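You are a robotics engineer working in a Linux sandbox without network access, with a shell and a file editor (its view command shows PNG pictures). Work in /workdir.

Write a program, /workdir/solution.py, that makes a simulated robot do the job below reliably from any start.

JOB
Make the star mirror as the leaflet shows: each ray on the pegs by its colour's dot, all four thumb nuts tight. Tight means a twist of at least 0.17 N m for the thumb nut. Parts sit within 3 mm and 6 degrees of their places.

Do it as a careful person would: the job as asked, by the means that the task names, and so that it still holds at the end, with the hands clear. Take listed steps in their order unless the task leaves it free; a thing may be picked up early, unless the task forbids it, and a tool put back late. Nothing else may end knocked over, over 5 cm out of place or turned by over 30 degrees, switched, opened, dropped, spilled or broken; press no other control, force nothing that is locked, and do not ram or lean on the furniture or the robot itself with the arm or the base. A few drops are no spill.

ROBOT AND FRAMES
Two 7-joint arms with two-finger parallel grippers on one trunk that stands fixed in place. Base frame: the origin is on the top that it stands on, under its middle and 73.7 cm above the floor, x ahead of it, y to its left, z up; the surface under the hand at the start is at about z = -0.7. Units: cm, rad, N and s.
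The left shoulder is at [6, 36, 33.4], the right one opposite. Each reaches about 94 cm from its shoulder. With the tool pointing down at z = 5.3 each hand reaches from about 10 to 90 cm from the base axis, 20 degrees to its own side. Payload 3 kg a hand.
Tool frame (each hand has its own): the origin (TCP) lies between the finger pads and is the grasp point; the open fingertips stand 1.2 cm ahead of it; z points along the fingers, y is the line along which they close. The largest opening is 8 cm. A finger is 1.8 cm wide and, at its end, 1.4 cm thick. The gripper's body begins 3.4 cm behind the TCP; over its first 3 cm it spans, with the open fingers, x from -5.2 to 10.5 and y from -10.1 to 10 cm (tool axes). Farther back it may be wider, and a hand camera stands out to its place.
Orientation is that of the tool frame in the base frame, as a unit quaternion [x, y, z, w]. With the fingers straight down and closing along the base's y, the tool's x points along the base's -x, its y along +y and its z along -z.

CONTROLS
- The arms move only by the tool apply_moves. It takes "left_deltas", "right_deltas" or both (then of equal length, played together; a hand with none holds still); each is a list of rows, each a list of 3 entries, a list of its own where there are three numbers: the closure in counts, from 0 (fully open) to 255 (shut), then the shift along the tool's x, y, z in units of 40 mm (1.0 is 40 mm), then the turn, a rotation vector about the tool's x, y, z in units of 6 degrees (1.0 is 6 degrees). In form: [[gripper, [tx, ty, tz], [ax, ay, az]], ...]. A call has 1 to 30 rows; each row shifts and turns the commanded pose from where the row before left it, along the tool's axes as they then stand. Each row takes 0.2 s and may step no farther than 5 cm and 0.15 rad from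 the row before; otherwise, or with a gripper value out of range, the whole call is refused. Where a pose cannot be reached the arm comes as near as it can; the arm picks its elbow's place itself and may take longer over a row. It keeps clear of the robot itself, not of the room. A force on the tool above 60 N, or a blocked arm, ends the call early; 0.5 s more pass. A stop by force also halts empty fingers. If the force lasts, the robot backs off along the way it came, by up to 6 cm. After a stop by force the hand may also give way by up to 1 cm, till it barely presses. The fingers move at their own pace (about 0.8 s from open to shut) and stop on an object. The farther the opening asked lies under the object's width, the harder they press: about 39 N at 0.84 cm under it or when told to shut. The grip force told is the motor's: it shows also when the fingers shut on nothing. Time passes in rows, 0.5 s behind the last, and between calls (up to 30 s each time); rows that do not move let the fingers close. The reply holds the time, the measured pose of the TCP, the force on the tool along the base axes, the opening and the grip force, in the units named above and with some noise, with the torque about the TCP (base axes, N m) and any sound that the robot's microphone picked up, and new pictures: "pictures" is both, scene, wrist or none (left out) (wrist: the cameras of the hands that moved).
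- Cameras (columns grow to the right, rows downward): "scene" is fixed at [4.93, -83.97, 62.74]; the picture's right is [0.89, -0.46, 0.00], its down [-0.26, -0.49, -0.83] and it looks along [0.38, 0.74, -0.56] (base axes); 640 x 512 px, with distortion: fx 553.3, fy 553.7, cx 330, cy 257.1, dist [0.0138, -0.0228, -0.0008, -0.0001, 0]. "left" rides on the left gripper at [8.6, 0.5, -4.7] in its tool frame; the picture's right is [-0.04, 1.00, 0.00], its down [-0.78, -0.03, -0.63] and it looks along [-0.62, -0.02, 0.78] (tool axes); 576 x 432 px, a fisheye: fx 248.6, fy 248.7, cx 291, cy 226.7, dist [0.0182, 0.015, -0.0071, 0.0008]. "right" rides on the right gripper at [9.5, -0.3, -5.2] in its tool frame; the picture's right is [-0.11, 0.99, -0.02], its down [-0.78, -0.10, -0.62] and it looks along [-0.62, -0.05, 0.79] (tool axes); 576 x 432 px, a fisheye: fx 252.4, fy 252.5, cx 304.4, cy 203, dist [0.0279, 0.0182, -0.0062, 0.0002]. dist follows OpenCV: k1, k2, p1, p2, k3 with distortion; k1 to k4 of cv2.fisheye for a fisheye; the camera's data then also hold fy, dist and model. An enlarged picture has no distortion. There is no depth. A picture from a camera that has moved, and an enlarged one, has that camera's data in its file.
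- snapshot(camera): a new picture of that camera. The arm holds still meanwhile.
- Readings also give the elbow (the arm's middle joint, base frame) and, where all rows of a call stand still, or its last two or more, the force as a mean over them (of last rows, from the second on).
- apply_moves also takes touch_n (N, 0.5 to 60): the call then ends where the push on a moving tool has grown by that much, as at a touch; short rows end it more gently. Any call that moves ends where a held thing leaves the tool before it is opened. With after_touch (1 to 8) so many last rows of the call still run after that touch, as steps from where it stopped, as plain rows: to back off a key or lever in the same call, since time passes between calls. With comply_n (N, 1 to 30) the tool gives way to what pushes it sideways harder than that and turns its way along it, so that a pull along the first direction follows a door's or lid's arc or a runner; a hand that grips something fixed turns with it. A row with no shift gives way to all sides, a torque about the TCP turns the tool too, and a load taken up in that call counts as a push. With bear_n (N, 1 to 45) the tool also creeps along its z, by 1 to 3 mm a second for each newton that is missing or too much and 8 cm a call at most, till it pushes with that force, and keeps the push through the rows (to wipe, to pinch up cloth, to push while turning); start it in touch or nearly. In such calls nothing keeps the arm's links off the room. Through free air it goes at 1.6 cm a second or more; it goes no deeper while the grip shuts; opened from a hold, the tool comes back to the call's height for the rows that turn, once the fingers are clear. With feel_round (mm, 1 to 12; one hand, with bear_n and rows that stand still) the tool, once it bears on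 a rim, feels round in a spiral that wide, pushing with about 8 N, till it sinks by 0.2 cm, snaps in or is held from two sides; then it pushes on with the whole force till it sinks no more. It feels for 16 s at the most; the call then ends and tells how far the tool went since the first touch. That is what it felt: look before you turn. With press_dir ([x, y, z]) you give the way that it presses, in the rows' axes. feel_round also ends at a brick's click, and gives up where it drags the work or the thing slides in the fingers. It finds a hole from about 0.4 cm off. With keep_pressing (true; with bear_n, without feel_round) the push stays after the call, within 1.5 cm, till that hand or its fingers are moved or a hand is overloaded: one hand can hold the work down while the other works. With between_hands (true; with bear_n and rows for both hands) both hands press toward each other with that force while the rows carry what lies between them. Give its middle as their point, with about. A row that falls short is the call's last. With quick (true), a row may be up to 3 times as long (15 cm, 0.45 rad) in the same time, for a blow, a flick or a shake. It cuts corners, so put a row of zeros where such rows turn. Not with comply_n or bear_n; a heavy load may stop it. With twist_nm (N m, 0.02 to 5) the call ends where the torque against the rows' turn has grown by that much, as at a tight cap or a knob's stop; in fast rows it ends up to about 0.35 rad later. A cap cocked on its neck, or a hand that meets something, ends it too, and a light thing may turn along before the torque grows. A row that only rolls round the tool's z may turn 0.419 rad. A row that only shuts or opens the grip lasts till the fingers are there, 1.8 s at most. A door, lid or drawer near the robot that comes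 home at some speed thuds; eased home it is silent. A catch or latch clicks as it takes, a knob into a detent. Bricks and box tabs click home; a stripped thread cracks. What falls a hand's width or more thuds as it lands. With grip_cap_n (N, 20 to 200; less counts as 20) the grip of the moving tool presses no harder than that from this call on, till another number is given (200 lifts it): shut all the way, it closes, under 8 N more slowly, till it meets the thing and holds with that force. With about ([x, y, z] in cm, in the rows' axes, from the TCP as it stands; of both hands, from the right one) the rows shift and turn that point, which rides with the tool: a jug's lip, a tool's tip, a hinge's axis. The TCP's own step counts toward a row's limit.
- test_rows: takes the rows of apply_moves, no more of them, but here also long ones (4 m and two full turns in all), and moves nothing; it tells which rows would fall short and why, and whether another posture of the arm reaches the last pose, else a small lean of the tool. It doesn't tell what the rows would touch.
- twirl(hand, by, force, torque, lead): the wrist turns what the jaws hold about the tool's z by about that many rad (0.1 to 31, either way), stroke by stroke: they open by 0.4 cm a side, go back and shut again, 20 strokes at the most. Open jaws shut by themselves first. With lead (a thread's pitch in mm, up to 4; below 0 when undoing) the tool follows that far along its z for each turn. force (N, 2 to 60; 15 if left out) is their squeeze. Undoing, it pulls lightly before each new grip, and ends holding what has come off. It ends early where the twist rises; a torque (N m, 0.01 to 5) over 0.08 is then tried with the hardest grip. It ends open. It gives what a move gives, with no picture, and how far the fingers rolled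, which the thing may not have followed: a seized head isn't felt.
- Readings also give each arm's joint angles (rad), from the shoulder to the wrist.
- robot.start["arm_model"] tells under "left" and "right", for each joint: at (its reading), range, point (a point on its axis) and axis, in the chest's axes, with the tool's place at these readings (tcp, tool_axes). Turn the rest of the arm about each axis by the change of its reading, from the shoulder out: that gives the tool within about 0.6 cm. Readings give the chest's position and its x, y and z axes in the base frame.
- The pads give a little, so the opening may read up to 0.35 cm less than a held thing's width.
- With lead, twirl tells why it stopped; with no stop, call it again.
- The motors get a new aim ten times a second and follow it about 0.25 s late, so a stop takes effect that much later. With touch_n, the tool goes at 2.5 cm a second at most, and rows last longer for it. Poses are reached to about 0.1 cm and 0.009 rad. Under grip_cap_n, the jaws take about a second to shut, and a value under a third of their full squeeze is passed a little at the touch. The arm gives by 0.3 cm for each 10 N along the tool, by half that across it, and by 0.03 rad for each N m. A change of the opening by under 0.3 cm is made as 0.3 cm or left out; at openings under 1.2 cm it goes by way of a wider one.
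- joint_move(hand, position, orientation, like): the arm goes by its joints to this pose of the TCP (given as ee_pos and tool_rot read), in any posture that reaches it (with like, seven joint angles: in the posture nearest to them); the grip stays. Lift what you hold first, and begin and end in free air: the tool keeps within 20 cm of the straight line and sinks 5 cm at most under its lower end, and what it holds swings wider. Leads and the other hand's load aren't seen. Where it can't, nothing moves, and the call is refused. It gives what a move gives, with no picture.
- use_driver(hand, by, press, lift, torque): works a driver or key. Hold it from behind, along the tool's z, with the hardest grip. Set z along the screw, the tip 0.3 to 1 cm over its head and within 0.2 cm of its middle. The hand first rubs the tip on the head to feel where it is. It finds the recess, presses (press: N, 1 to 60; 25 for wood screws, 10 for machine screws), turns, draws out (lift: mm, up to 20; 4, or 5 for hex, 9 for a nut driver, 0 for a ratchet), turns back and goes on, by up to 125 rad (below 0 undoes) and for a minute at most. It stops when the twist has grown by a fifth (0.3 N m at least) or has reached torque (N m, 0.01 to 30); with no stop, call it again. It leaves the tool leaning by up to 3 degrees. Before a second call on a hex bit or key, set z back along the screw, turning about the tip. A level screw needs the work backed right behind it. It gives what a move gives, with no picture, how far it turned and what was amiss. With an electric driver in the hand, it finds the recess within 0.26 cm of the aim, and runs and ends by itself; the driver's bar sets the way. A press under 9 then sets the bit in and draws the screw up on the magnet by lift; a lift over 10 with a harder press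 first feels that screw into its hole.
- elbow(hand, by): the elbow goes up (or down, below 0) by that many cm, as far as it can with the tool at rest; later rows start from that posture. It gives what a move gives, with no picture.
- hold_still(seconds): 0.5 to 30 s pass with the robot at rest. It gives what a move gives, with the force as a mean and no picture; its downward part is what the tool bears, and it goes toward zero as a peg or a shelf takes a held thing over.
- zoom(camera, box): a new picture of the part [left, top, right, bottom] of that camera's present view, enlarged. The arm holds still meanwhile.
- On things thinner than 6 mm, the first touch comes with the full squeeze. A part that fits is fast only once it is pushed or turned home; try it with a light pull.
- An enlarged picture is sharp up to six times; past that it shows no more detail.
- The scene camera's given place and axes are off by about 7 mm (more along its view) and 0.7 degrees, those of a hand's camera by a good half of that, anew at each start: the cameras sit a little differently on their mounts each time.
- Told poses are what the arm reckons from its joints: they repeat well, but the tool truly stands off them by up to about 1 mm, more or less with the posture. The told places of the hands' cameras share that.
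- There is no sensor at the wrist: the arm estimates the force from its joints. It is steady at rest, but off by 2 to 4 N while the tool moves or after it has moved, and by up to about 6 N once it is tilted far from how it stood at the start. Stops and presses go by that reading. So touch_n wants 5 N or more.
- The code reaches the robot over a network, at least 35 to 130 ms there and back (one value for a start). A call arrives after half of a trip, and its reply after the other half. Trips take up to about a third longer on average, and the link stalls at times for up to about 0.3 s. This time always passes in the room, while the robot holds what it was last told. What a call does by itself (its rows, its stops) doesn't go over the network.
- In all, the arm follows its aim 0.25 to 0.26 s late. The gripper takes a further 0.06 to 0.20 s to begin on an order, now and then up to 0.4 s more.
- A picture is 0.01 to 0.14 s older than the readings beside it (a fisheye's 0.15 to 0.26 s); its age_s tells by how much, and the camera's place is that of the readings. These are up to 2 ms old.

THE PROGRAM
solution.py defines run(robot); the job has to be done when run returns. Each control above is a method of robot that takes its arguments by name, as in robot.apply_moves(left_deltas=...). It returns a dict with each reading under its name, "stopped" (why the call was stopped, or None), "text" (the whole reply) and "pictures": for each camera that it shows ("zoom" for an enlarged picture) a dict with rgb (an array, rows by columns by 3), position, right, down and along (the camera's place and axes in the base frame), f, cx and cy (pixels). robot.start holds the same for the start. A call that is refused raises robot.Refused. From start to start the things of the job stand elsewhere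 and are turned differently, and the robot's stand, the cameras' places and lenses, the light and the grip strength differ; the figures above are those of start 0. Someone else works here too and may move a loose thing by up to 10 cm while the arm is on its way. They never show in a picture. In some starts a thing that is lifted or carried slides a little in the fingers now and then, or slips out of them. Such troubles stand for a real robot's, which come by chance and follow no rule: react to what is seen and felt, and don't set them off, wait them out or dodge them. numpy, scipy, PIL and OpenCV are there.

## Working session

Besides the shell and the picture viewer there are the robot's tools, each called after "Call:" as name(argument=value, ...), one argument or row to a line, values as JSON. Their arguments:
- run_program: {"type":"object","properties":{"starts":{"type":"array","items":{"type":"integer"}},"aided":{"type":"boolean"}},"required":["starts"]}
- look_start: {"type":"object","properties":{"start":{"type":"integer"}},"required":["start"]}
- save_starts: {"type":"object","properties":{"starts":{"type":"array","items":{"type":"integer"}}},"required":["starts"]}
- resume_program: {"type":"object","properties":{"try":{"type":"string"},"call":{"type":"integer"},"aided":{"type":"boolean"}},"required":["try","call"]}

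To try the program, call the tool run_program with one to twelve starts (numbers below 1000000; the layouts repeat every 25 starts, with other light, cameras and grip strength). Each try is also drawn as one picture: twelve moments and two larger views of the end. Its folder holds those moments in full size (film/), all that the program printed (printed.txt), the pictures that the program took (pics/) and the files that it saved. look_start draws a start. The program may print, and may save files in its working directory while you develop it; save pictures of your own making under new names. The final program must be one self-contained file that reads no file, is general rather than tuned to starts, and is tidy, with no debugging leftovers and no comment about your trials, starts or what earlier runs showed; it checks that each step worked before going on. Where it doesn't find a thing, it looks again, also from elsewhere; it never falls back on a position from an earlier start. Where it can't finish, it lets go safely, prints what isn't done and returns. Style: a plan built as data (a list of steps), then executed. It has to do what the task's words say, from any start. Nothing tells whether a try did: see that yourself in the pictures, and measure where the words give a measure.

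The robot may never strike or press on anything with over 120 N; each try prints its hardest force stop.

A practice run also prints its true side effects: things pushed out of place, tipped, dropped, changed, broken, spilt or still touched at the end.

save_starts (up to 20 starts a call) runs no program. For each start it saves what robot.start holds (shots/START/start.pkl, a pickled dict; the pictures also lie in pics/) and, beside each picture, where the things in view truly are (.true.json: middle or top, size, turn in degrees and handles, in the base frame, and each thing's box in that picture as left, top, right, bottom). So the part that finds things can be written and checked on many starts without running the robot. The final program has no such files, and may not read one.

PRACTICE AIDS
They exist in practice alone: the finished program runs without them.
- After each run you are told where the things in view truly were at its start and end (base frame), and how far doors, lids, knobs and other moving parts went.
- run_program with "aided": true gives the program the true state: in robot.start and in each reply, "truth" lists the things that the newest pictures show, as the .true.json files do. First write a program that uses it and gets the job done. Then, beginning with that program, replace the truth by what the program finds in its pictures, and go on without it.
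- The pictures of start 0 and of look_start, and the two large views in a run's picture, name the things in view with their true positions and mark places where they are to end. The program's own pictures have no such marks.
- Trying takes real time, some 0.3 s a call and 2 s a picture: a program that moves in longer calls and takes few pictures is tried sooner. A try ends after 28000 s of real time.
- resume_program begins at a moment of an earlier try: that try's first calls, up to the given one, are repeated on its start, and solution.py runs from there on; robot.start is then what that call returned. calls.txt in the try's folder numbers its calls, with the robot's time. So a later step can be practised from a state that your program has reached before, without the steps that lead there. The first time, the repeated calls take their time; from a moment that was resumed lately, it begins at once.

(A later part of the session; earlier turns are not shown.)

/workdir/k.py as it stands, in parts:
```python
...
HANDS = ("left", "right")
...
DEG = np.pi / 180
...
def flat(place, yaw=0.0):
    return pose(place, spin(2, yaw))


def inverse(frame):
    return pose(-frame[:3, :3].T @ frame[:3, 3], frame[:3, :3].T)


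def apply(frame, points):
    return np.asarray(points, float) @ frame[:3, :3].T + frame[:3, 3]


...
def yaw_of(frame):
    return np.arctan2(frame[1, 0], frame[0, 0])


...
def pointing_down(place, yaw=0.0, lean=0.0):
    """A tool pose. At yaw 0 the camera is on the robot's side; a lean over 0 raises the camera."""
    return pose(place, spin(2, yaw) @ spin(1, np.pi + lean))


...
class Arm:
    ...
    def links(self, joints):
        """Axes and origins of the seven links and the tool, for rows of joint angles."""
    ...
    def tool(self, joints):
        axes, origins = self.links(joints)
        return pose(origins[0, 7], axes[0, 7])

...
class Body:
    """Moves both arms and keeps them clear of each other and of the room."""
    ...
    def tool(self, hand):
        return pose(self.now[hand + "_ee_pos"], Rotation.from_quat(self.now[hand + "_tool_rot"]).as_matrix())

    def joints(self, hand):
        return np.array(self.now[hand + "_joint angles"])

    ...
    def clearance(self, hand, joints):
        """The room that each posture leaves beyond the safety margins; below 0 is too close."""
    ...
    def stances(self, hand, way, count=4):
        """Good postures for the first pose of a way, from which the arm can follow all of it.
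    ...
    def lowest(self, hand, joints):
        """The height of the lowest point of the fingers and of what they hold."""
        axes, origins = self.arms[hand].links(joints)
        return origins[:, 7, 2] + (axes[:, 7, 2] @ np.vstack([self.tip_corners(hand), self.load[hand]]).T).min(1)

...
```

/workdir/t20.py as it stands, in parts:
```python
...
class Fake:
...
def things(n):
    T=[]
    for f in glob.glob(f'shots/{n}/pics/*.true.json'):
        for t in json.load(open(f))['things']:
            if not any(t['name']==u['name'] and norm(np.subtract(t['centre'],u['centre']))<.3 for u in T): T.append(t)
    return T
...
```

```bash
cd /workdir && cat t46.py t20.py build.sh tr.sh x2.py dev.py; cat src/j_plan.py
```

```text
from t20 import *
for n in map(int,sys.argv[1:]):
    R=Fake(n); B=R.body=Body(R); T=things(n)
    b=[t for t in T if 'leaf' in t['name']][0]; r=[t for t in T if 'ray' in t['name']]
    room=flat((*np.mean([t['centre'][:2] for t in r],0),r[0]['foot_top_z'][0]+.1),(b['yaw']+90)*DEG)
    worst=[]; jm=R.joint_move
    def spy(hand,like,**k):
        q=np.linspace(B.joints(hand),like,20); old=B.room; B.room=room; c=B.clearance(hand,q).min(); B.room=old
        worst.append((c,(60-apply(inverse(room),B.arms[hand].balls(q))[...,1]-RADIUS).min())); return jm(hand,like=like,**k)
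    R.joint_move=spy
    try:
        B.park(); print(n,R.n,np.min(worst,0),B.joints('left'),end=' ')
        for s in LOOKOUT_SHIFTS: B.park(s)
        B.room=room
        for s in LOOKOUT_SHIFTS: B.park(s)
        print(R.n,np.min(worst,0))
    except Trouble as e: print(n,e)
from k import *
import k,pickle,json,glob,sys,time
np.set_printoptions(suppress=True,precision=2,linewidth=200)
class Fake:
    class Refused(Exception): pass
    def __init__(s,n):
        s.start=pickle.load(open(f'shots/{n}/start.pkl','rb')); s.n=0; s.len=0; s.top=0; s.ref=0
    def put(s,h,q):
        T=s.body.arms[h].tool(q)
        return {h+'_joint angles':list(q),h+'_ee_pos':T[:3,3],h+'_tool_rot':Rotation.from_matrix(T[:3,:3]).as_quat(),'stopped':None}
    def joint_move(s,hand,position,like,orientation):
        q=np.linspace(s.body.joints(hand),like,30); p=s.body.arms[hand].links(q)[1][:,7]
        d=p[-1]-p[0]; t=np.clip((p-p[0])@d/(d@d+1e-9),0,1)
        if norm(p-p[0]-t[:,None]*d).max()>20 or p[:,2].min()<min(p[0,2],p[-1,2])-5: s.ref+=1; raise s.Refused('line')
        s.n+=1; s.len+=np.abs(q[-1]-q[0]).max(); s.top=max(s.top,p[:,2].max()); return s.put(hand,np.array(like))
    def go(s,h,T):
        q=s.body.joints(h); q,ok=s.body.arms[h].follow(q,T[:3,3],T[:3,:3]); s.body.now.update(s.put(h,q[0])); s.body.aim[h]=T
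def things(n):
    T=[]
    for f in glob.glob(f'shots/{n}/pics/*.true.json'):
        for t in json.load(open(f))['things']:
            if not any(t['name']==u['name'] and norm(np.subtract(t['centre'],u['centre']))<.3 for u in T): T.append(t)
    return T
KIT=make_kit(); k.make_kit=lambda:KIT
def setup(n):
    R=Fake(n); B=R.body=Body(R); N=Bench(B); T=things(n)
    b=[t for t in T if 'leaf' in t['name']][0]; r=[t for t in T if 'ray' in t['name']]; N.rescale(r[0]['size'][0]/11.32); s=N.scale; y=(b['yaw']+90)*DEG
    N.board=B.room=flat((*np.mean([t['centre'][:2] for t in r],0),r[0]['foot_top_z'][0]+.1),y)
    for t in T:
        nm=t['name'].split()[-1]
        if nm in('ray','strap','mirror','ring','nut'):
            f=flat((*t['centre'][:2],t['foot_top_z'][0]),(t['yaw']+(90 if nm=='strap' else 0))*DEG)
            N.parts.append(Part([q for q in N.kit.values() if q.name.endswith(nm)][0],f@pose((-1.4*s,0,0)) if nm=='ray' else f))
    B.park(); return R,B,N,Fitter(B,N)
if __name__=='__main__':
  jit=float(sys.argv[1]); rng=np.random.default_rng(int(sys.argv[2])); S=[]
  for n in map(int,sys.argv[3:]):
    R,B,N,F=setup(n); seats=[s.seat for s in make_plan(['pink']*8) if s.action=='fit']; home=dict(B.now)
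    for p in N.parts:
        if jit: p.frame=shifted(p.frame,polar(rng.uniform(0,jit),rng.uniform(0,7)))@flat((0,0,0),rng.normal(0,.3))
        seat=rng.choice([s for s in seats if s.kind==p.kind.name]); t=time.time()
        B.clutter=[(u.centre,u.kind.shape.radius,u.top+.3) for u in N.parts if 'nut' in u.kind.name or 'nut' not in p.kind.name]
        m=F.choose(p,seat); tc=time.time()-t
        if not m: print(n,'NO MOVE',p.kind.name,p.centre); continue
        h=m.hand; B.now[h+'_width']=m.grip.width
        try:
            st='pick'; w=way_down(m.source); B.travel(h,w); q0=B.joints(h); F.carry(m); R.go(h,w[0])
            R.n=R.len=R.top=0
            st='carry'; B.travel(h,way_down(N.on_board(seat.frame)@m.turn@m.hold)); q1=B.joints(h); c=(R.n,R.len,R.top); B.load[h]=np.zeros((0,3))
            st='park'; B.park(); S.append([*c,abs(q0[4])>1.6,abs(q1[4])>1.6,(np.pi-tilt_of(m.hold))/DEG,tc,time.time()-t-tc])
            if c[2]>30 or S[-1][5]>15: print(n,'high',p.kind.name,h,p.centre,q0,q1,np.array(S[-1]))
        except Trouble as e:
            print(n,st,p.kind.name,p.centre,e,B.joints(h),'%.1fs'%(time.time()-t)); B.load[h]=np.zeros((0,3)); B.now=dict(home)
  S=np.array(S); print(len(S),'moves len top flip flip lean tchoose troute'); print(S.mean(0)); print(np.percentile(S,(50,90,100),axis=0))
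#!/bin/bash
# usage: build.sh [extra files]
cat src/*.py > k.py
cat k.py "$@" > solution.py
python3 -m py_compile solution.py
#!/bin/bash
for d in "$@"; do echo "== $d $(grep -h 'END\|assembled\|Not done' $d/log.txt | cut -c1-40 | tr '\n' ' ')"; grep -n "^ *Trouble\|ODD\|FAILED\|Traceb" $d/log.txt | grep -v "ODD posture\|ODD refused" | cut -c1-200 | head -${N:-12}; done
run=wrapped(run)
# ---- development logging
import sys,pickle,time,traceback,functools
np.set_printoptions(suppress=True,precision=2,linewidth=200)
DEV=dict(n=0,depth=0,body=None)
def short(x):
    if isinstance(x,np.ndarray) and x.shape==(4,4): return '<%.2f %.2f %.2f y%.1f t%.1f>'%(*x[:3,3],yaw_of(x)/DEG,min(tilt_of(x),np.pi-tilt_of(x))/DEG)
    if isinstance(x,Kind): return x.name
    if isinstance(x,Part): return x.kind.name+short(x.frame)
    if isinstance(x,Sighting): return 'S%.2f%s'%(x.score,short(x.frame))
    if isinstance(x,(float,np.floating)): return '%.2f'%x
    if isinstance(x,(list,tuple)): return '['+' '.join(short(y) for y in x[:8])+']'
    if isinstance(x,(str,int,bool,np.bool_,np.ndarray)) or x is None: return str(x)
    if isinstance(x,Move): return '{%s %s %s}'%(x.hand,short(x.part),short(x.hold))
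    if isinstance(x,Seat): return str(Step('',x))[5:].replace(' degrees from the brown dot','')
    return ''
def say(*a): print(' '*DEV['depth']+' '.join(x if isinstance(x,str) else short(x) for x in a),flush=True)
def logged(f,enter=True):
    @functools.wraps(f)
    def g(*a,**k):
        head=f.__name__+' '+' '.join(short(x) for x in a)
        if enter: say('%s @%.0f #%d'%(head,DEV['body'].now['clock'] if DEV['body'] else 0,DEV['n']))
        DEV['depth']+=1
        try: r=f(*a,**k)
        except Exception as e: say('!!',f.__name__,repr(e)); raise
        finally: DEV['depth']-=1
        if not enter: say(head,'->',r)
        elif r is not None: say(' ->',r)
        return r
    return g
_call=Body.call
def call(self,name,**k):
    DEV['body']=self
    try: r=_call(self,name,**k)
    except Refusal as e:
        say('ODD refused',name,str(e)[:300],*([self.joints(k['hand']),np.array(k['like'])] if 'like' in k else [])); raise
    DEV['n']+=1
    if name=='joint_move' and np.abs(self.joints(k['hand'])-k['like']).max()>.15: say('ODD posture',self.joints(k['hand']),np.array(k['like']))
    odd=[l[:200] for l in r['text'].split('\n') if l and not l.startswith(('left_','right_','clock','chest','head pan','left joints','right joints','stopped')) and name not in('zoom','snapshot')]
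    if r.get('stopped') or odd: say('  #%d'%DEV['n'],name,str(r.get('stopped'))[:100],'ODD '+' | '.join(odd) if odd else '',*[self.tool(h) for h in HANDS if h+'_deltas' in k or k.get('hand')==h])
    return r
Body.call=call
_locate=locate
def locate(kind,frame,view,*a,**k):
    t=time.time(); r=_locate(kind,frame,view,*a,**k); say('locate #%d'%DEV['n'],kind,frame,'->',r,'d',gap(frame,r.frame)*[1,1,1,57,57,57],'%.1fs'%(time.time()-t))
    im=view.rgb[...,::-1].astype('u1').copy()
    for p in view.outline(kind.shape,r.frame,k.get('others',()))[1]: cv2.circle(im,tuple(np.rint(p).astype(int)),1,(0,255,0),-1)
    cv2.putText(im,'%d %.2f'%(DEV['n'],r.score),(5,25),0,.9,(0,0,255),2); cv2.imwrite('v%04d.jpg'%DEV['n'],im)
    if r.score<.75:
        v=copy.copy(view); v.tints={}; v.soft=None; v.rgb=v.rgb.astype('u1'); c=v.camera; v.camera=None
        pickle.dump((kind.name,kind.shape.radius,frame,vars(v),c.mount,c.white,a,{x:y for x,y in k.items() if x!='others'},[(s.high,f) for s,f in k.get('others',())]),open('v%04d.pkl'%DEV['n'],'wb'))
    return r
def instrument(cls,names,enter=True):
    for n in names.split():
        if hasattr(cls,n): setattr(cls,n,logged(getattr(cls,n),enter))
instrument(Bench,'find_board calibrate survey dot_colours')
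instrument(Fitter,'fit check pick insert press tighten straddle set_down relay recover')
instrument(Fitter,'choose confirm wrench',False)
_of=Bench.offsets
def of(self,part,seat):
    r=_of(self,part,seat)
    if sys._getframe(1).f_code.co_name in('confirm','tighten'): say('offsets',r)
    return r
Bench.offsets=of
_wr=Fitter.wrench
def wr(self,hand):
    DEV['tw']=[]; r=_wr(self,hand); say('twists',' '.join(DEV['tw'])); return r
Fitter.wrench=wr
_tw=Body.twist
def tw(self,hand):
    r=_tw(self,hand); DEV['tw'].append('%.2f/%.2f'%(r,self.width(hand))); return r
Body.twist=tw
Body.force=lambda s,h:np.array(s.now[h+'_ft_force'])
_ot=Body.open_to
def ot(self,hand,w,**k):
    _ot(self,hand,w,**k)
    if w==0: say('closed',self.width(hand),self.now[hand+'_grip_force'],self.force(hand),self.tool(hand),self.joints(hand)[::2])
Body.open_to=ot
_fit=fit
def fit(*a,**k):
    r=_fit(*a,**k); DEV.setdefault('fs',[]).append(r.score); return r
_rb=Bench.refresh_board
def rb(self,hand):
    b=self.board; DEV['fs']=[]; _rb(self,hand); say('board #%d'%DEV['n'],max(DEV['fs']),gap(b,self.board)[[0,1,2,5]]*[1,1,1,57],'' if b is not self.board else 'FAILED')
Bench.refresh_board=rb
def wrapped(main):
    def run(robot):
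        old=sys.stdout; sys.stdout=open('log.txt','w'); t=time.time()
        try: main(robot)
        except Exception: traceback.print_exc(file=sys.stdout); print('CRASH',file=old)
        finally:
            print('END',time.time()-t,DEV['body'].now['clock']); sys.stdout.close(); sys.stdout=old
    return run
# ---------------------------------------------------------------- the job

@dataclass
class Step:
    action: str             # the name of a method of Fitter
    seat: Seat
    loose: list = ()        # the seats whose parts lie loose and uncovered meanwhile
    attempts: int = 8

    def __str__(self):
        x, y = self.seat.frame[:2, 3]
        where = f" at {np.arctan2(y, x) / DEG % 360:g} degrees from the brown dot" if x or y else ""
        return f"{self.action} the {self.seat.kind}{where}"


def make_plan(colours):
    """The leaflet's steps: every other ray, the rays between them, strap, mirror, ring and nuts."""
    loose = [Seat(colours[k] + " ray", flat(polar(RAY_SEAT, RAY_ANGLES[k]), RAY_ANGLES[k]))
             for k in (0, 2, 4, 6, 1, 3, 5, 7)]
    loose += [Seat("hanger strap", flat((STRAP_PEG, 0, 0))), Seat("mirror", flat((0, 0, 0), np.pi / 4), 4, 0.0)]
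    over_mirror = MIRROR_HEIGHT + 0.12
    ring = Seat("clamp ring", flat((0, 0, PLY)), 4, over_mirror)
    nuts = [Seat("thumb nut", flat(polar(STUD_CIRCLE, STUD_ANGLES[k], PLY + RING_HEIGHT)), 12, over_mirror, 0.6)
            for k in (0, 2, 1, 3)]
    plan = [Step("fit", seat, loose[:k]) for k, seat in enumerate(loose)]
    plan += [Step("check", seat, loose) for seat in loose]
    plan += [Step("fit", ring, loose)]
    plan += [Step(action, seat) for seat in nuts for action in ("fit", "tighten")]
    return plan + [Step("check", seat, attempts=2) for seat in loose + nuts]


def attempt(action, attempts, recover=None):
    """Runs an action until it works, with a recovery before each new try."""
    for left in reversed(range(attempts)):
        try:
            return action()
        except Trouble as trouble:
            print(f"Trouble: {trouble}")
            if not left:
                raise
        if recover:
            attempt(recover, attempts)


def execute(plan, fitter):
    for k, step in enumerate(plan):
        action = partial(getattr(fitter, step.action), step.seat)
        try:
            attempt(action, step.attempts, partial(fitter.recover, step.loose))
        except Trouble:
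            print("Not done:", *plan[k:], sep="\n  ")
            with suppress(Trouble):
                attempt(fitter.let_go, 3)
            return
    print("The star mirror is assembled and its four nuts are tight.")


def run(robot):
    body = Body(robot)
    bench = Bench(body)
    try:
        attempt(bench.measure, 3)
        colours = attempt(bench.dot_colours, 3)
        attempt(bench.take_stock, 3)
    except Trouble:
        print("Not done: the whole assembly, since the kit could not be made out.")
    else:
        execute(make_plan(colours), Fitter(body, bench))
    try:
        attempt(body.park, 3)
    except Trouble:
        print("The hands are lifted off the work, but not parked.")
```

```bash
cd /workdir && cat src/i_work.py; sed -n '/def park/,/def rise/p' src_bak4/c_body.py; sed -n '/def park/,/def rise/p' final_v1.py
```

```text
# ---------------------------------------------------------------- handling parts

SPARE = 0.4                             # the gap between each open finger and the part
HOVER = 6.0                             # the height from which a hand comes down
LEANS = np.array([0, 10, -10, 20, -20, -25, 30, 40, 46, 51, 56]) * DEG
SEATED = np.array([0.25, 0.45, 0.25])   # the largest offsets of a part that lies on its seat
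GROPES = polar([0, 0, 0.15, 0.15, 0.15, 0.15], np.arange(6) * np.pi / 2)    # where a part is tried, in turn
PITCH = 0.08                            # of the studs' thread
TIGHT, AMPLE = 0.17, 0.5                # N m: the twist asked for, and one that is surely over it


def turns(folds):
    count = min(folds, 36)
    return [flat((0, 0, 0), 2 * np.pi * k / count) for k in range(count)]


def backed(tool, by):
    return tool @ pose((0, 0, -by))


def way_down(tool):
    """The pose from which a hand comes down to a tool pose, and that pose."""
    return [shifted(tool, HOVER * np.r_[-tool[:2, 2] / 2, 1]), tool]


@dataclass
class Move:
    """How a part gets from where it lies to its seat."""
    part: Part
    hand: str
    grip: Grip
    hold: np.ndarray        # the tool's pose in the part's frame
    turn: np.ndarray        # by how much the part is turned against the seat, as its symmetry allows
    source: np.ndarray      # the tool's pose where it takes the part


class Fitter:
    """Carries out the steps of the plan."""

    def __init__(self, body, bench):
        self.body, self.bench = body, bench
        self.studs = studs_shape().scaled(bench.scale)
        self.carrying = None
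        self.failed = []        # the moves that failed since the last part was seated

    def crowding(self, part, hand, tool, width):
        """A cost for open fingers that are not level, or come near other things or a grip that failed."""
        cost = 15 * abs(tool[2, 1])
        for move in self.failed:
            off = gap(move.source, tool)
            near = 1 - norm(off[:2]) / 1.5
            cost += 4 * max(0, near - 1.2 * norm(np.cross(move.source[:3, 1], tool[:3, 1])))
            cost += 3 * max(0, near - norm(off[3:]) / 0.5) * (move.hand == hand)
        for margin, price in ((0.1, 8), (0.5, 1)):
            x, y = np.meshgrid(np.linspace(-1, 1, 7) * (FINGER_WIDTH / 2 + margin),
                               width / 2 + np.linspace(0, 1, 7) * (SPARE + FINGER_DEPTH + margin))
            tips = apply(tool, [np.stack([x, side * y, TIP + 0 * x], -1) for side in (-1, 1)])
            for shape, frame in self.bench.solids(but=part) + [(self.studs, self.bench.board)]:
                points = apply(inverse(frame), tips)
                cost += price * (shape.over[shape.cells(points)] > points[..., 2]).any()
        return cost

    def choose(self, part, seat):
        """The best hand and grip for taking a part to a seat, or None."""
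        scale, target, best = self.bench.scale, self.bench.on_board(seat.frame), (np.inf, None)
        hands = sorted(HANDS, key=lambda hand: norm(part.centre - self.body.arms[hand].shoulder))
        for lean, hand, grip in itertools.product(LEANS, hands, part.kind.grips):
            cost = grip.cost + (9 + 2.5 * part.kind.shape.radius) * abs(lean) + 1.5 * hands.index(hand)
            hold, picks = grip.tool(scale, lean), []
            if cost >= best[0] or elevation(inverse(hold), self.bench.cameras[hand].mount) < 0.19:
                continue
            for turn in turns(part.kind.folds):
                tool = part.frame @ turn @ hold
                picks.append((self.crowding(part, hand, tool, grip.width * scale)
                              + self.body.effort(hand, way_down(tool)), turn, tool))
            pick_cost, pick, source = min(picks, key=lambda p: p[0])
            if cost + pick_cost >= best[0]:
                continue
            puts = []
            for turn, tilt in itertools.product(turns(seat.folds), {0, -lean * part.kind.tipping}):
                turn = turn @ pose(abs(tilt) * part.kind.shape.radius * UP, spin(1, tilt))
                puts.append((10 * abs(tilt) + self.body.effort(hand, way_down(target @ turn @ hold)), turn))
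            put_cost, put = min(puts, key=lambda p: p[0])
            if cost + pick_cost + put_cost < best[0]:
                best = cost + pick_cost + put_cost, Move(part, hand, grip, pick @ hold, put @ inverse(pick), source)
        return best[1]

    def pick(self, move):
        body, bench, part, hand = self.body, self.bench, move.part, move.hand
        width = move.grip.width * bench.scale
        body.open_to(hand, width + 2 * SPARE)
        body.travel(hand, way_down(move.source))
        bench.revisit(hand, part, 1.2, 0.15)
        low = part.kind.shape.high[2] - move.grip.place[2] + 1.0
        for _ in range(3):
            body.settle(hand, backed(part.frame @ move.hold, low))
            if bench.revisit(hand, part, 0.6, 0) < 0.15:
                break
        tool = move.source = part.frame @ move.hold
        body.slide(hand, backed(body.settle(hand, backed(tool, low)), -low), 0.2, TOUCH)
        if -gap(tool, body.tool(hand))[2] > (move.grip.highest - move.grip.place[2]) * bench.scale:
            raise Trouble(f"a finger met something beside the {part.kind.name}")
        body.open_to(hand, 0, grip_cap_n=200)
        if abs(body.width(hand) - width + 0.1) > 0.3:
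            raise Trouble(f"the fingers did not close on the {part.kind.name}")
        self.carry(move)
        body.slide(hand, way_down(body.aim[hand])[0], 1.1)

    def carry(self, move):
        self.carrying = move
        self.body.load[move.hand] = apply(inverse(move.hold), move.part.kind.shape.points[::10])

    def check_hold(self, move):
        """Measures how the part sits in the fingers now."""
        body, hand, kind = self.body, move.hand, move.part.kind
        if body.width(hand) < 0.2:
            raise Trouble(f"the {kind.name} slipped out of the fingers")
        sighting = self.bench.sight(hand, kind, body.tool(hand) @ inverse(move.hold), 0.8, 0.2, tilts=(0.3, 0.6))
        if sighting.score < FOUND:
            raise Trouble(f"the {kind.name} does not sit in the fingers as it should")
        move.hold = inverse(sighting.frame) @ body.tool(hand)
        self.carry(move)

    def insert(self, move, seat):
        """Lowers a held part until the pegs or studs are through its holes."""
        body, bench, hand = self.body, self.bench, move.hand

        def goal():
            return bench.on_board(seat.frame) @ move.turn @ move.hold

        self.check_hold(move)
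        body.travel(hand, way_down(goal()))
        caught = move.part.kind.caught * bench.scale
        for aside in GROPES:
            move.part.frame = body.tool(hand) @ inverse(move.hold)
            bench.refresh_board(hand)
            body.slide(hand, shifted(goal(), aside + (caught + 1.8) * UP))
            self.check_hold(move)
            aim = body.settle(hand, shifted(goal(), aside + (caught + 1.8) * UP))
            room = body.fingertips(hand)[:, 2].min() - bench.board[2, 3] - seat.floor * bench.scale
            body.slide(hand, shifted(aim, -min(caught + 1.85, room) * UP), 0.15, TOUCH)
            if body.tool(hand)[2, 3] - goal()[2, 3] < caught:
                return
            body.slide(hand, shifted(goal(), HOVER * UP), 1.0)
        raise Trouble(f"the {move.part.kind.name} does not go onto its seat")

    def release(self, hand):
        """Opens the fingers a little, if they are shut, and lifts them clear of the work."""
        body = self.body
        if body.closure[hand] == 255:
            body.open_to(hand, body.width(hand) + 0.6)
        body.load[hand] = np.zeros((0, 3))
        with suppress(Trouble):
            body.rise(hand, self.bench.board[2, 3] + HOVER + 0.5)

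    def confirm(self, hand, part, seat):
        """Looks at a part on the backboard and notes whether it lies on the seat."""
        self.bench.revisit(hand, part, 1.0, 0.1 * part.kind.folds)
        part.seat = seat if (self.bench.offsets(part, seat) < SEATED + (0, 0, seat.proud)).all() else None
        return part.seat is seat

    def filled(self, seat):
        """Whether a part lies on the seat; looks if one is known to be near it."""
        bench = self.bench
        bench.survey([bench.kit[seat.kind]])
        return any(self.confirm(bench.overlook(), part, seat) for part in list(bench.parts)
                   if part.kind.name == seat.kind and bench.offsets(part, seat)[0] < 1)

    def check(self, seat):
        if not self.filled(seat):
            raise Trouble(f"the {seat.kind} is not on its seat")

    def fit(self, seat):
        """Puts a part on the seat, unless one lies there. The part found last is taken first."""
        bench = self.bench
        if self.filled(seat):
            return
        self.body.park()
        loose = [part for part in reversed(bench.parts) if not part.seat]
        self.body.clutter = [(part.centre, part.kind.shape.radius, part.top + 0.3) for part in loose]
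        loose = [part for part in loose if part.kind.name == seat.kind]
        move = next(filter(None, (self.choose(part, seat) for part in loose)), None)
        if not move:
            bench.parts = [part for part in bench.parts if part not in loose]
            raise Trouble(f"no {seat.kind} is seen within reach")
        self.failed.append(move)
        self.pick(move)
        self.insert(move, seat)
        self.carrying = None
        move.part.frame = shifted(bench.on_board(seat.frame) @ move.turn, seat.proud * UP)
        self.release(move.hand)
        bench.refresh_board(move.hand)
        if not self.confirm(move.hand, move.part, seat):
            raise Trouble(f"the {seat.kind} did not settle on its seat")
        self.failed.clear()

    def straddle(self, nut, seat):
        """Sets the open fingers of the better placed hand around a nut on its stud."""
        body, bench = self.body, self.bench

        def way(yaw):
            tool = pointing_down((*nut.centre[:2], bench.board[2, 3] + seat.floor * bench.scale + TIP), yaw)
            return way_down(tool) + [tool @ flat((0, 0, 0), roll) for roll in np.linspace(-0.5, np.pi + 0.5, 6)]

        body.park()
        hand, yaw = min(itertools.product(HANDS, np.arange(12) * np.pi / 6),
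                        key=lambda option: body.effort(option[0], way(option[1])))
        body.open_to(hand, 2 * (nut.kind.shape.radius + SPARE))
        body.travel(hand, way(yaw))
        bench.refresh_board(hand)
        body.slide(hand, backed(way(yaw)[1], 2))
        bench.revisit(hand, nut, 0.6, np.pi)
        body.slide(hand, backed(body.settle(hand, backed(way(yaw)[1], 2)), -2), 0.2, 2 * TOUCH)
        if norm(gap(way(yaw)[1], body.tool(hand))[:3]) > 0.25:
            raise Trouble("a finger met something beside the nut")
        return hand

    def wrench(self, hand):
        """Turns a nut by up to half a turn with the full grip, and tells whether it came tight.

        One reading of the twist is too noisy to go by. So it takes an ample mean of three,
        or one over the mark while the nut's corners pry the slipping fingers apart.
        """
        body, opening = self.body, self.body.width(hand)
        body.open_to(hand, 0, grip_cap_n=200)
        widths, twists, tight = [body.width(hand)], [0.0, 0.0], False
        while len(widths) <= 18 and not tight:
            body.roll(hand, 10 * DEG)
            widths.append(body.width(hand))
            twists.append(body.twist(hand))
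            pried = widths[-1] - min(widths) > 0.08
            tight = np.mean(twists[-3:]) > AMPLE or (pried and max(twists[-3:]) > TIGHT)
        body.open_to(hand, opening)
        body.roll(hand, -10 * DEG * (len(widths) - 1))
        return tight

    def tighten(self, seat):
        """Runs a nut down its stud with a light grip, then turns it tight."""
        body, bench = self.body, self.bench
        if not any(part.seat is seat for part in bench.parts):
            self.fit(seat)
        nut = next(part for part in bench.parts if part.seat is seat)
        hand = self.straddle(nut, seat)
        opening = body.width(hand)
        for _ in range(int(2 * (nut.frame - bench.on_board(seat.frame))[2, 3] / PITCH)):
            body.open_to(hand, 0, grip_cap_n=20)
            body.roll(hand, np.pi)
            body.open_to(hand, opening)
            body.roll(hand, -np.pi)
        tight = any(self.wrench(hand) for _ in range(4))
        self.release(hand)
        bench.refresh_board(hand)
        bench.revisit(hand, nut, 0.8, np.pi)
        if not tight or (bench.offsets(nut, seat) > SEATED).any():
            raise Trouble("the nut is not down tight on the ring")

    def let_go(self):
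        """Puts back what a hand still holds, and takes both hands clear of the work."""
        body, bench, move = self.body, self.bench, self.carrying
        if move:
            if body.width(move.hand) > 0.2:
                body.rise(move.hand, bench.board[2, 3] + HOVER - 2)
                body.travel(move.hand, way_down(move.source))
                body.slide(move.hand, move.source, 0.3, TOUCH)
            self.carrying = None
            bench.parts.remove(move.part)
        for hand in HANDS:
            self.release(hand)

    def recover(self, seats):
        """Lets go, finds what was lost sight of, and refits any of these seats that a trouble has upset."""
        self.let_go()
        self.bench.take_stock()
        for seat in seats:
            self.fit(seat)


    def park(self, shift=(0, 0, 0)):
        """Takes each hand up on its own side, with its camera facing the table.

        As long as the room is unknown, an arm that is stretched out draws straight back.
        """
        middle = 0 if self.room is None else self.room[1, 3]
        for hand in sorted(HANDS, key=lambda hand: SIDE[hand] * (self.tool(hand)[1, 3] - middle)):
            place = np.array([27, SIDE[hand] * max(34, 26 + SIDE[hand] * middle), 43]) + shift
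            lookout, now = pointing_down(place, 0, 20 * DEG), self.tool(hand)[:3, 3]
            if self.room is None and now[0] > 30:
                self.slide(hand, lookout, 3)
            elif norm(now - place) > 1:
                self.travel(hand, [lookout])

    def rise(self, hand, height):
    def park(self, shift=(0, 0, 0)):
        """Takes each hand up on its own side, with its camera facing the table.

        As long as the room is unknown, an arm that is stretched out draws straight back.
        """
        middle = 0 if self.room is None else self.room[1, 3]
        for hand in sorted(HANDS, key=lambda hand: SIDE[hand] * (self.tool(hand)[1, 3] - middle)):
            place = np.array([27, SIDE[hand] * max(34, 26 + SIDE[hand] * middle), 43]) + shift
            lookout, now = pointing_down(place, 0, 20 * DEG), self.tool(hand)[:3, 3]
            if self.room is None and now[0] > 30:
                self.slide(hand, lookout, 3)
            elif norm(now - place) > 1:
                self.travel(hand, [lookout])

    def rise(self, hand, height):
```

```bash
cd /workdir && cat > t47.py <<'E'
from t20 import *
for n in range(18):
    R=Fake(n); B=R.body=Body(R); T=things(n)
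    b=[t for t in T if 'leaf' in t['name']][0]; r=[t for t in T if 'ray' in t['name']]
    room=flat((*np.mean([t['centre'][:2] for t in r],0),r[0]['foot_top_z'][0]+.1),(b['yaw']+90)*DEG)
    c=[B.clearance(h,B.joints(h))[0] for h in HANDS]
    B.room=room
    c+=[B.clearance(h,B.joints(h))[0] for h in HANDS]
    print(n,room[:2,3],'%.0f'%(yaw_of(room)/DEG),'wall@shoulder %.1f'%(60-apply(inverse(room),B.arms['left'].shoulder)[1]),B.tool('left')[:3,3],B.joints('left'),B.tool('right')[:3,3],np.array(c))
E
python3 t47.py; ls runs | tail -12
```

```text
0 [36.74 -3.77] 3 wall@shoulder 18.7 [49.38 20.22 34.15] [ 0.18 -0.27  0.16  2.33  0.05  1.07  0.3 ] [ 58.63 -27.87  23.7 ] [-0.2   3.88 -0.2   3.88]
1 [37.67 10.66] -2 wall@shoulder 35.8 [38.19 40.78 28.87] [-0.22 -0.67  0.08  2.81  0.06  1.   -0.19] [66.49  0.26 26.21] [ 2.3   2.65  3.16 -0.55]
2 [35.72 -2.16] -3 wall@shoulder 23.4 [61.42 30.34 30.34] [ 0.09  0.06  0.02  2.08 -0.    1.01  0.1 ] [ 52.41 -15.97  34.29] [ 1.   -0.06  1.   -0.06]
3 [36.98 18.41] -1 wall@shoulder 42.9 [38.97 56.94 27.35] [-0.58 -0.41  0.01  2.65  0.01  0.89 -0.57] [55.42  8.81 26.23] [1.4  7.18 1.85 7.18]
4 [38.51  3.55] -8 wall@shoulder 32.4 [58.35 17.2  31.32] [ 0.22  0.04  0.12  2.06 -0.01  1.03  0.35] [ 61.34 -22.37  29.19] [1.6  2.21 1.6  2.21]
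5 [34.61  3.57] 1 wall@shoulder 27.1 [46.29 31.93 33.11] [ 0.02 -0.44  0.08  2.52  0.04  1.06  0.07] [60.96 -7.21 27.37] [0.48 4.32 0.48 2.52]
6 [36.66 12.45] -5 wall@shoulder 39.2 [51.55 47.04 31.28] [-0.25 -0.21  0.01  2.36  0.    0.99 -0.24] [67.67 -6.69 32.73] [ 0.54 -4.42  0.54 -4.42]
7 [33.34 18.41] 10 wall@shoulder 37.9 [44.02 38.85 33.98] [-0.09 -0.52  0.01  2.57  0.01  1.09 -0.08] [ 50.47 -13.54  32.74] [-0.3   0.32  0.73  0.32]
8 [33.02 22.86] 2 wall@shoulder 45.9 [ 6.65 66.76 31.98] [-1.54 -0.78 -0.01  2.79 -0.01  1.13 -1.54] [51.67  3.13 27.3 ] [-2.27  4.15  2.7   4.15]
9 [36.71 -0.1 ] -6 wall@shoulder 27.3 [60.13 33.96 30.42] [0.04 0.01 0.   2.13 0.   1.   0.04] [ 55.73 -19.48  25.66] [1.51 2.93 1.51 2.93]
10 [32.79 24.11] 6 wall@shoulder 45.4 [34.89 47.79 30.18] [ 0.05 -0.8  -0.43  2.81 -0.34  1.12 -0.1 ] [55.1   4.76 32.11] [-5.21  2.51  5.11  2.51]
11 [38.4  13.89] -14 wall@shoulder 46.4 [44.98 49.86 31.03] [-0.34 -0.38  0.    2.53  0.    0.99 -0.34] [47.73  8.64 26.04] [0.77 5.02 0.77 5.02]
12 [38.    2.35] -7 wall@shoulder 30.5 [50.99 32.21 30.54] [-0.01 -0.26  0.09  2.43  0.03  0.97  0.06] [ 58.76 -12.13  29.33] [0.72 2.82 0.72 2.82]
13 [31.38 10.9 ] -30 wall@shoulder 50.9 [41.17 48.31 29.11] [-0.35 -0.49  0.02  2.68  0.01  0.96 -0.35] [55.72  5.24 32.31] [1.76 1.85 1.76 1.16]
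14 [34.95  5.5 ] -8 wall@shoulder 33.8 [52.06 42.43 29.17] [-0.17 -0.2   0.04  2.4   0.01  0.94 -0.14] [51.1  -7.94 24.53] [1.1  3.49 1.1  3.49]
15 [31.34 12.65] -13 wall@shoulder 42.9 [43.58 35.12 35.19] [ 0.03 -0.55 -0.01  2.56 -0.01  1.13  0.02] [52.07 -3.41 29.4 ] [-1.58  2.41  0.63  2.41]
16 [34.15 11.39] -2 wall@shoulder 36.4 [40.9  49.23 27.5 ] [-0.41 -0.47  0.04  2.7   0.02  0.91 -0.38] [52.24  4.87 27.85] [2.06 4.5  2.06 4.5 ]
17 [37.37 -4.64] 9 wall@shoulder 15.0 [57.67 -0.33 29.08] [ 0.56  0.29  0.05  1.8  -0.02  1.06  0.62] [ 48.27 -46.74  28.92] [4.23 1.16 1.71 1.16]
033_start186
034_start126
034_start128
034_start134
034_start211
035_start12
035_start13
035_start14
035_start15
035_start16
035_start17
037_start13
```

```bash
cd /workdir && cat > t48.py <<'E'
from t20 import *
n=17
R=Fake(n); B=R.body=Body(R); T=things(n)
b=[t for t in T if 'leaf' in t['name']][0]; r=[t for t in T if 'ray' in t['name']]
room=flat((*np.mean([t['centre'][:2] for t in r],0),r[0]['foot_top_z'][0]+.1),(b['yaw']+90)*DEG)
for rm in (None,room):
  B.room=rm
  for p in ([27,34,43],[27,37,43],[27,40,43],[30,37,43],[34,28,37],[34,37,37],[29,37,33]):
    st=B.stances('left',[pointing_down(p,0,20*DEG)])
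    print(p)
    for c,q in st[:3]:
        bet=np.linspace(B.joints('left'),q,12)
        print('   ',round(c,2),q,B.arms['left'].links(q)[1][0,3],B.clearance('left',bet), B.lowest('left',bet).min())
E
python3 t48.py; ls runs/037_start13; cat runs/037_start13/printed.txt | head -20
```

```text
[27, 34, 43]
    0.98 [-0.31 -0.91  0.25  2.51  0.14  1.87 -0.17] [-12.55  27.95  59.03] [ 4.23  1.19 -1.18 -2.9  -3.98 -4.46 -4.36 -3.74 -2.64 -1.13  0.74  2.57] 27.82174178505703
    2.53 [-0.65 -1.02  0.46  2.5   0.25  1.93 -0.41] [-10.06  19.21  56.34] [ 4.23  0.47 -2.43 -4.46 -5.67 -6.12 -5.86 -4.99 -3.59 -1.75  0.44  1.28] 27.82174178505703
    2.83 [-1.54 -1.61  0.7   2.42  0.48  2.29 -1.25] [10.36  4.   38.34] [  4.23  -3.19  -8.45 -11.64 -12.99 -12.84 -11.54  -9.46  -6.86  -3.9   -0.65   2.75] 27.82174178505703
[27, 37, 43]
    0.93 [-0.31 -0.9   0.18  2.52  0.07  1.86 -0.21] [-12.27  28.64  59.44] [ 4.23  1.2  -1.17 -2.89 -3.98 -4.46 -4.37 -3.76 -2.67 -1.15  0.73  2.56] 27.82174178505703
    2.15 [-1.5  -1.51  0.71  2.45  0.45  2.18 -1.21] [ 9.33  4.56 41.61] [  4.23  -2.64  -7.56 -10.6  -11.97 -11.94 -10.83  -8.95  -6.52  -3.71  -0.57   2.78] 27.82174178505703
    2.48 [-0.66 -0.98  0.41  2.51  0.19  1.89 -0.45] [-9.47 19.9  57.23] [ 4.23  0.56 -2.26 -4.24 -5.43 -5.87 -5.63 -4.79 -3.44 -1.65  0.49  1.27] 27.82174178505703
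[27, 40, 43]
    0.92 [-0.31 -0.88  0.11  2.52  0.    1.84 -0.25] [-11.88  29.33  59.89] [ 4.23  1.2  -1.18 -2.91 -4.01 -4.5  -4.41 -3.8  -2.71 -1.19  0.7   2.54] 27.82174178505703
    1.47 [-1.47 -1.4   0.71  2.46  0.4   2.07 -1.17] [ 8.38  5.58 45.06] [  4.23  -2.1   -6.68  -9.57 -10.94 -11.03 -10.1   -8.41  -6.16  -3.49  -0.47   2.92] 27.82174178505703
    2.15 [-1.13 -1.15  0.6   2.49  0.29  1.94 -0.85] [-0.79 10.32 52.4 ] [ 4.23 -0.67 -4.33 -6.78 -8.1  -8.43 -7.89 -6.65 -4.84 -2.59  0.02  1.95] 27.82174178505703
[30, 37, 43]
    2.08 [-0.34 -0.8   0.22  2.46  0.09  1.81 -0.21] [-9.5  28.6  61.17] [ 4.23  1.35 -0.93 -2.64 -3.77 -4.36 -4.44 -4.04 -3.21 -2.   -0.44  1.42] 27.82174178505703
    2.49 [-0.66 -0.88  0.43  2.45  0.19  1.84 -0.41] [-7.32 21.19 59.27] [ 4.23  0.77 -1.94 -3.9  -5.15 -5.73 -5.69 -5.1  -4.03 -2.54 -0.71  1.26] 27.82174178505703
    2.66 [-0.99 -1.03  0.62  2.44  0.31  1.92 -0.65] [-3.01 13.54 55.33] [ 4.23 -0.19 -3.58 -5.96 -7.38 -7.92 -7.69 -6.78 -5.33 -3.43 -1.16  1.42] 27.82174178505703
[34, 28, 37]
    1.96 [-0.33 -0.68  0.45  2.5   0.27  1.64 -0.05] [-6.33 28.02 62.56] [ 4.23  2.22  0.68 -0.4  -1.03 -1.21 -1.25 -1.25 -0.95 -0.35  0.54  1.72] 27.82174178505703
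    3.02 [-0.72 -0.87  0.73  2.48  0.45  1.75 -0.29] [-5.49 18.55 58.5 ] [ 4.23  1.11 -1.29 -2.95 -3.9  -4.16 -3.78 -2.82 -1.35  0.56  1.38  1.19] 27.82174178505703
    3.49 [ 1.7  -1.42 -0.94  2.43 -0.64  1.98  1.23] [16.5  65.46 42.78] [ 4.23  0.13 -3.33 -6.01 -7.84 -8.74 -8.67 -7.63 -5.63 -2.72  0.6   1.23] 27.82174178505703
[34, 37, 37]
    1.78 [-1.38 -1.29  0.91  2.46  0.6   1.95 -0.93] [ 6.93  6.27 46.9 ] [ 4.23 -1.44 -5.6  -8.27 -9.56 -9.65 -8.72 -7.   -4.64 -1.77  1.59  3.24] 27.82174178505703
    2.17 [-0.55 -0.71  0.43  2.52  0.19  1.63 -0.29] [-4.9  25.22 62.23] [ 4.23  1.87  0.06 -1.18 -1.89 -2.08 -1.8  -1.22 -0.87 -0.21  0.75  1.52] 27.82174178505703
    2.64 [-0.24 -0.65  0.18  2.53  0.07  1.6  -0.13] [-5.95 31.57 63.46] [ 4.23  2.31  0.83 -0.2  -0.79 -0.97 -1.06 -1.17 -1.04 -0.67 -0.05  0.79] 27.82174178505703
[29, 37, 33]
    1.07 [-0.33 -0.83  0.25  2.73  0.12  1.57 -0.21] [-10.32  28.26  60.6 ] [ 4.23  2.34  1.04  0.33 -0.38 -0.79 -0.84 -0.55  0.09  1.06  2.37  2.47] 27.82174178505703
    2.53 [-0.63 -0.92  0.51  2.72  0.27  1.62 -0.41] [-8.44 20.49 58.24] [ 4.23  1.77  0.06 -0.92 -1.19 -1.09 -0.95 -0.36  0.68  2.05  1.62  1.32] 27.82174178505703
    9.46 [-1.15 -1.3   0.85  2.68  0.55  1.85 -0.85] [-0.12  7.04 47.2 ] [ 4.23 -0.29 -3.45 -5.28 -5.85 -5.32 -3.85 -1.63  1.18  1.18 -0.62  0.02] 27.82174178505703
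[27, 34, 43]
    2.58 [-0.8  -1.09  0.54  2.49  0.3   1.96 -0.53] [-8.08 15.33 54.4 ] [ 1.71  0.02 -3.19 -5.42 -6.7  -7.12 -6.76 -5.73 -4.15 -2.11  0.27  1.37] 27.82174178505703
    2.83 [-1.54 -1.61  0.7   2.42  0.48  2.29 -1.25] [10.36  4.   38.34] [  1.71  -3.19  -8.45 -11.64 -12.99 -12.84 -11.54  -9.46  -6.86  -3.9   -0.65   2.75] 27.82174178505703
    4.49 [-1.16 -1.31  0.67  2.46  0.41  2.09 -0.85] [-0.82  7.46 47.75] [ 1.71 -1.36 -5.5  -8.23 -9.64 -9.89 -9.17 -7.67 -5.58 -3.05 -0.2   0.43] 27.82174178505703
[27, 37, 43]
    2.15 [-1.5  -1.51  0.71  2.45  0.45  2.18 -1.21] [ 9.33  4.56 41.61] [  1.71  -2.64  -7.56 -10.6  -11.97 -11.94 -10.83  -8.95  -6.52  -3.71  -0.57   2.78] 27.82174178505703
    2.34 [-0.87 -1.07  0.52  2.5   0.26  1.93 -0.61] [-6.56 14.8  54.83] [ 1.71 -0.   -3.22 -5.44 -6.71 -7.11 -6.74 -5.71 -4.13 -2.11  0.27  1.59] 27.82174178505703
    2.65 [-1.19 -1.26  0.65  2.48  0.36  2.03 -0.89] [ 0.17  8.03 49.23] [ 1.71 -1.17 -5.18 -7.82 -9.2  -9.46 -8.79 -7.37 -5.37 -2.93 -0.15  1.58] 27.82174178505703
[27, 40, 43]
    1.8 [-1.13 -1.15  0.6   2.49  0.29  1.94 -0.85] [-0.79 10.32 52.4 ] [ 1.71 -0.67 -4.33 -6.78 -8.1  -8.43 -7.89 -6.65 -4.84 -2.59  0.02  2.3 ] 27.82174178505703
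    2.09 [-1.47 -1.4   0.71  2.46  0.4   2.07 -1.17] [ 8.38  5.58 45.06] [  1.71  -2.1   -6.68  -9.57 -10.94 -11.03 -10.1   -8.41  -6.16  -3.49  -0.47   2.3 ] 27.82174178505703
    2.48 [-0.78 -0.98  0.42  2.51  0.16  1.87 -0.57] [-7.27 17.96 57.17] [ 1.71  0.39 -2.54 -4.58 -5.78 -6.2  -5.92 -5.03 -3.62 -1.77  0.43  1.3 ] 27.82174178505703
[30, 37, 43]
    2.5 [-0.83 -0.95  0.54  2.45  0.26  1.88 -0.53] [-5.39 17.15 57.51] [ 1.71  0.32 -2.72 -4.88 -6.22 -6.78 -6.65 -5.92 -4.66 -2.97 -0.92  1.42] 27.82174178505703
    2.85 [-1.18 -1.16  0.7   2.42  0.38  1.98 -0.81] [ 0.75  9.57 51.85] [ 1.71 -0.93 -4.84 -7.5  -9.01 -9.48 -9.07 -7.93 -6.21 -4.03 -1.47  1.42] 27.82174178505703
    3.12 [-1.5  -1.43  0.76  2.39  0.49  2.15 -1.13] [ 9.61  5.21 43.71] [  1.71  -2.53  -7.46 -10.61 -12.16 -12.37 -11.51  -9.87  -7.67  -5.04  -2.02   1.42] 27.82174178505703
[34, 28, 37]
    2.89 [-0.83 -0.95  0.8   2.47  0.5   1.79 -0.37] [-4.72 15.63 56.57] [ 1.71  0.67 -2.06 -3.95 -5.   -5.27 -4.81 -3.7  -2.04  0.08  0.97  1.48] 27.82174178505703
    4.3 [-1.48 -1.68  0.89  2.36  0.78  2.33 -1.01] [ 9.64  3.58 35.17] [  1.71  -3.43  -8.87 -12.13 -13.42 -13.07 -11.48  -9.03  -5.99  -2.56  -1.39   2.14] 27.82174178505703
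    4.5 [-1.18 -1.31  0.92  2.42  0.68  2.04 -0.69] [ 0.95  6.5  46.49] [ 1.71 -1.33 -5.47 -8.17 -9.51 -9.61 -8.67 -6.9  -4.47 -1.55 -0.71  0.48] 27.82174178505703
[34, 37, 37]
    1.46 [-1.13 -1.03  0.82  2.49  0.46  1.79 -0.69] [ 1.13 11.49 54.43] [ 1.71 -0.01 -3.19 -5.33 -6.47 -6.69 -6.11 -4.82 -2.95 -0.59  2.18  3.03] 27.82174178505703
    1.85 [-1.46 -1.39  0.92  2.45  0.63  2.02 -1.01] [ 9.12  5.29 44.1 ] [  1.71  -1.94  -6.43  -9.25 -10.56 -10.56  -9.5   -7.62  -5.12  -2.1    1.41   4.56] 27.82174178505703
    2.57 [-0.82 -0.82  0.63  2.51  0.3   1.68 -0.45] [-3.07 19.22 59.91] [ 1.71  1.17 -1.07 -2.64 -3.52 -3.74 -3.37 -2.46 -1.07  0.54  0.94  1.44] 27.82174178505703
[29, 37, 33]
    2.73 [-0.84 -1.03  0.67  2.71  0.38  1.68 -0.57] [-6.07 14.81 55.12] [ 1.71  1.13 -1.05 -2.31 -2.71 -2.3  -1.18  0.04  0.28  0.6   1.02  1.42] 27.82174178505703
    4.23 [-0.51 -0.88  0.41  2.73  0.21  1.6  -0.33] [-9.33 23.53 59.39] [ 1.71  1.29  0.51 -0.34 -0.6  -0.95 -0.91 -0.46 -0.02  0.06  0.2   0.41] 27.82174178505703
    9.46 [-1.15 -1.3   0.85  2.68  0.55  1.85 -0.85] [-0.12  7.04 47.2 ] [ 1.71 -0.29 -3.45 -5.28 -5.85 -5.32 -3.85 -1.63  0.91  1.53 -0.62  0.02] 27.82174178505703
calls.txt
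film
film.png
left.pkl
log.txt
pics
printed.txt
probe.pkl
right.pkl
solution.py
```

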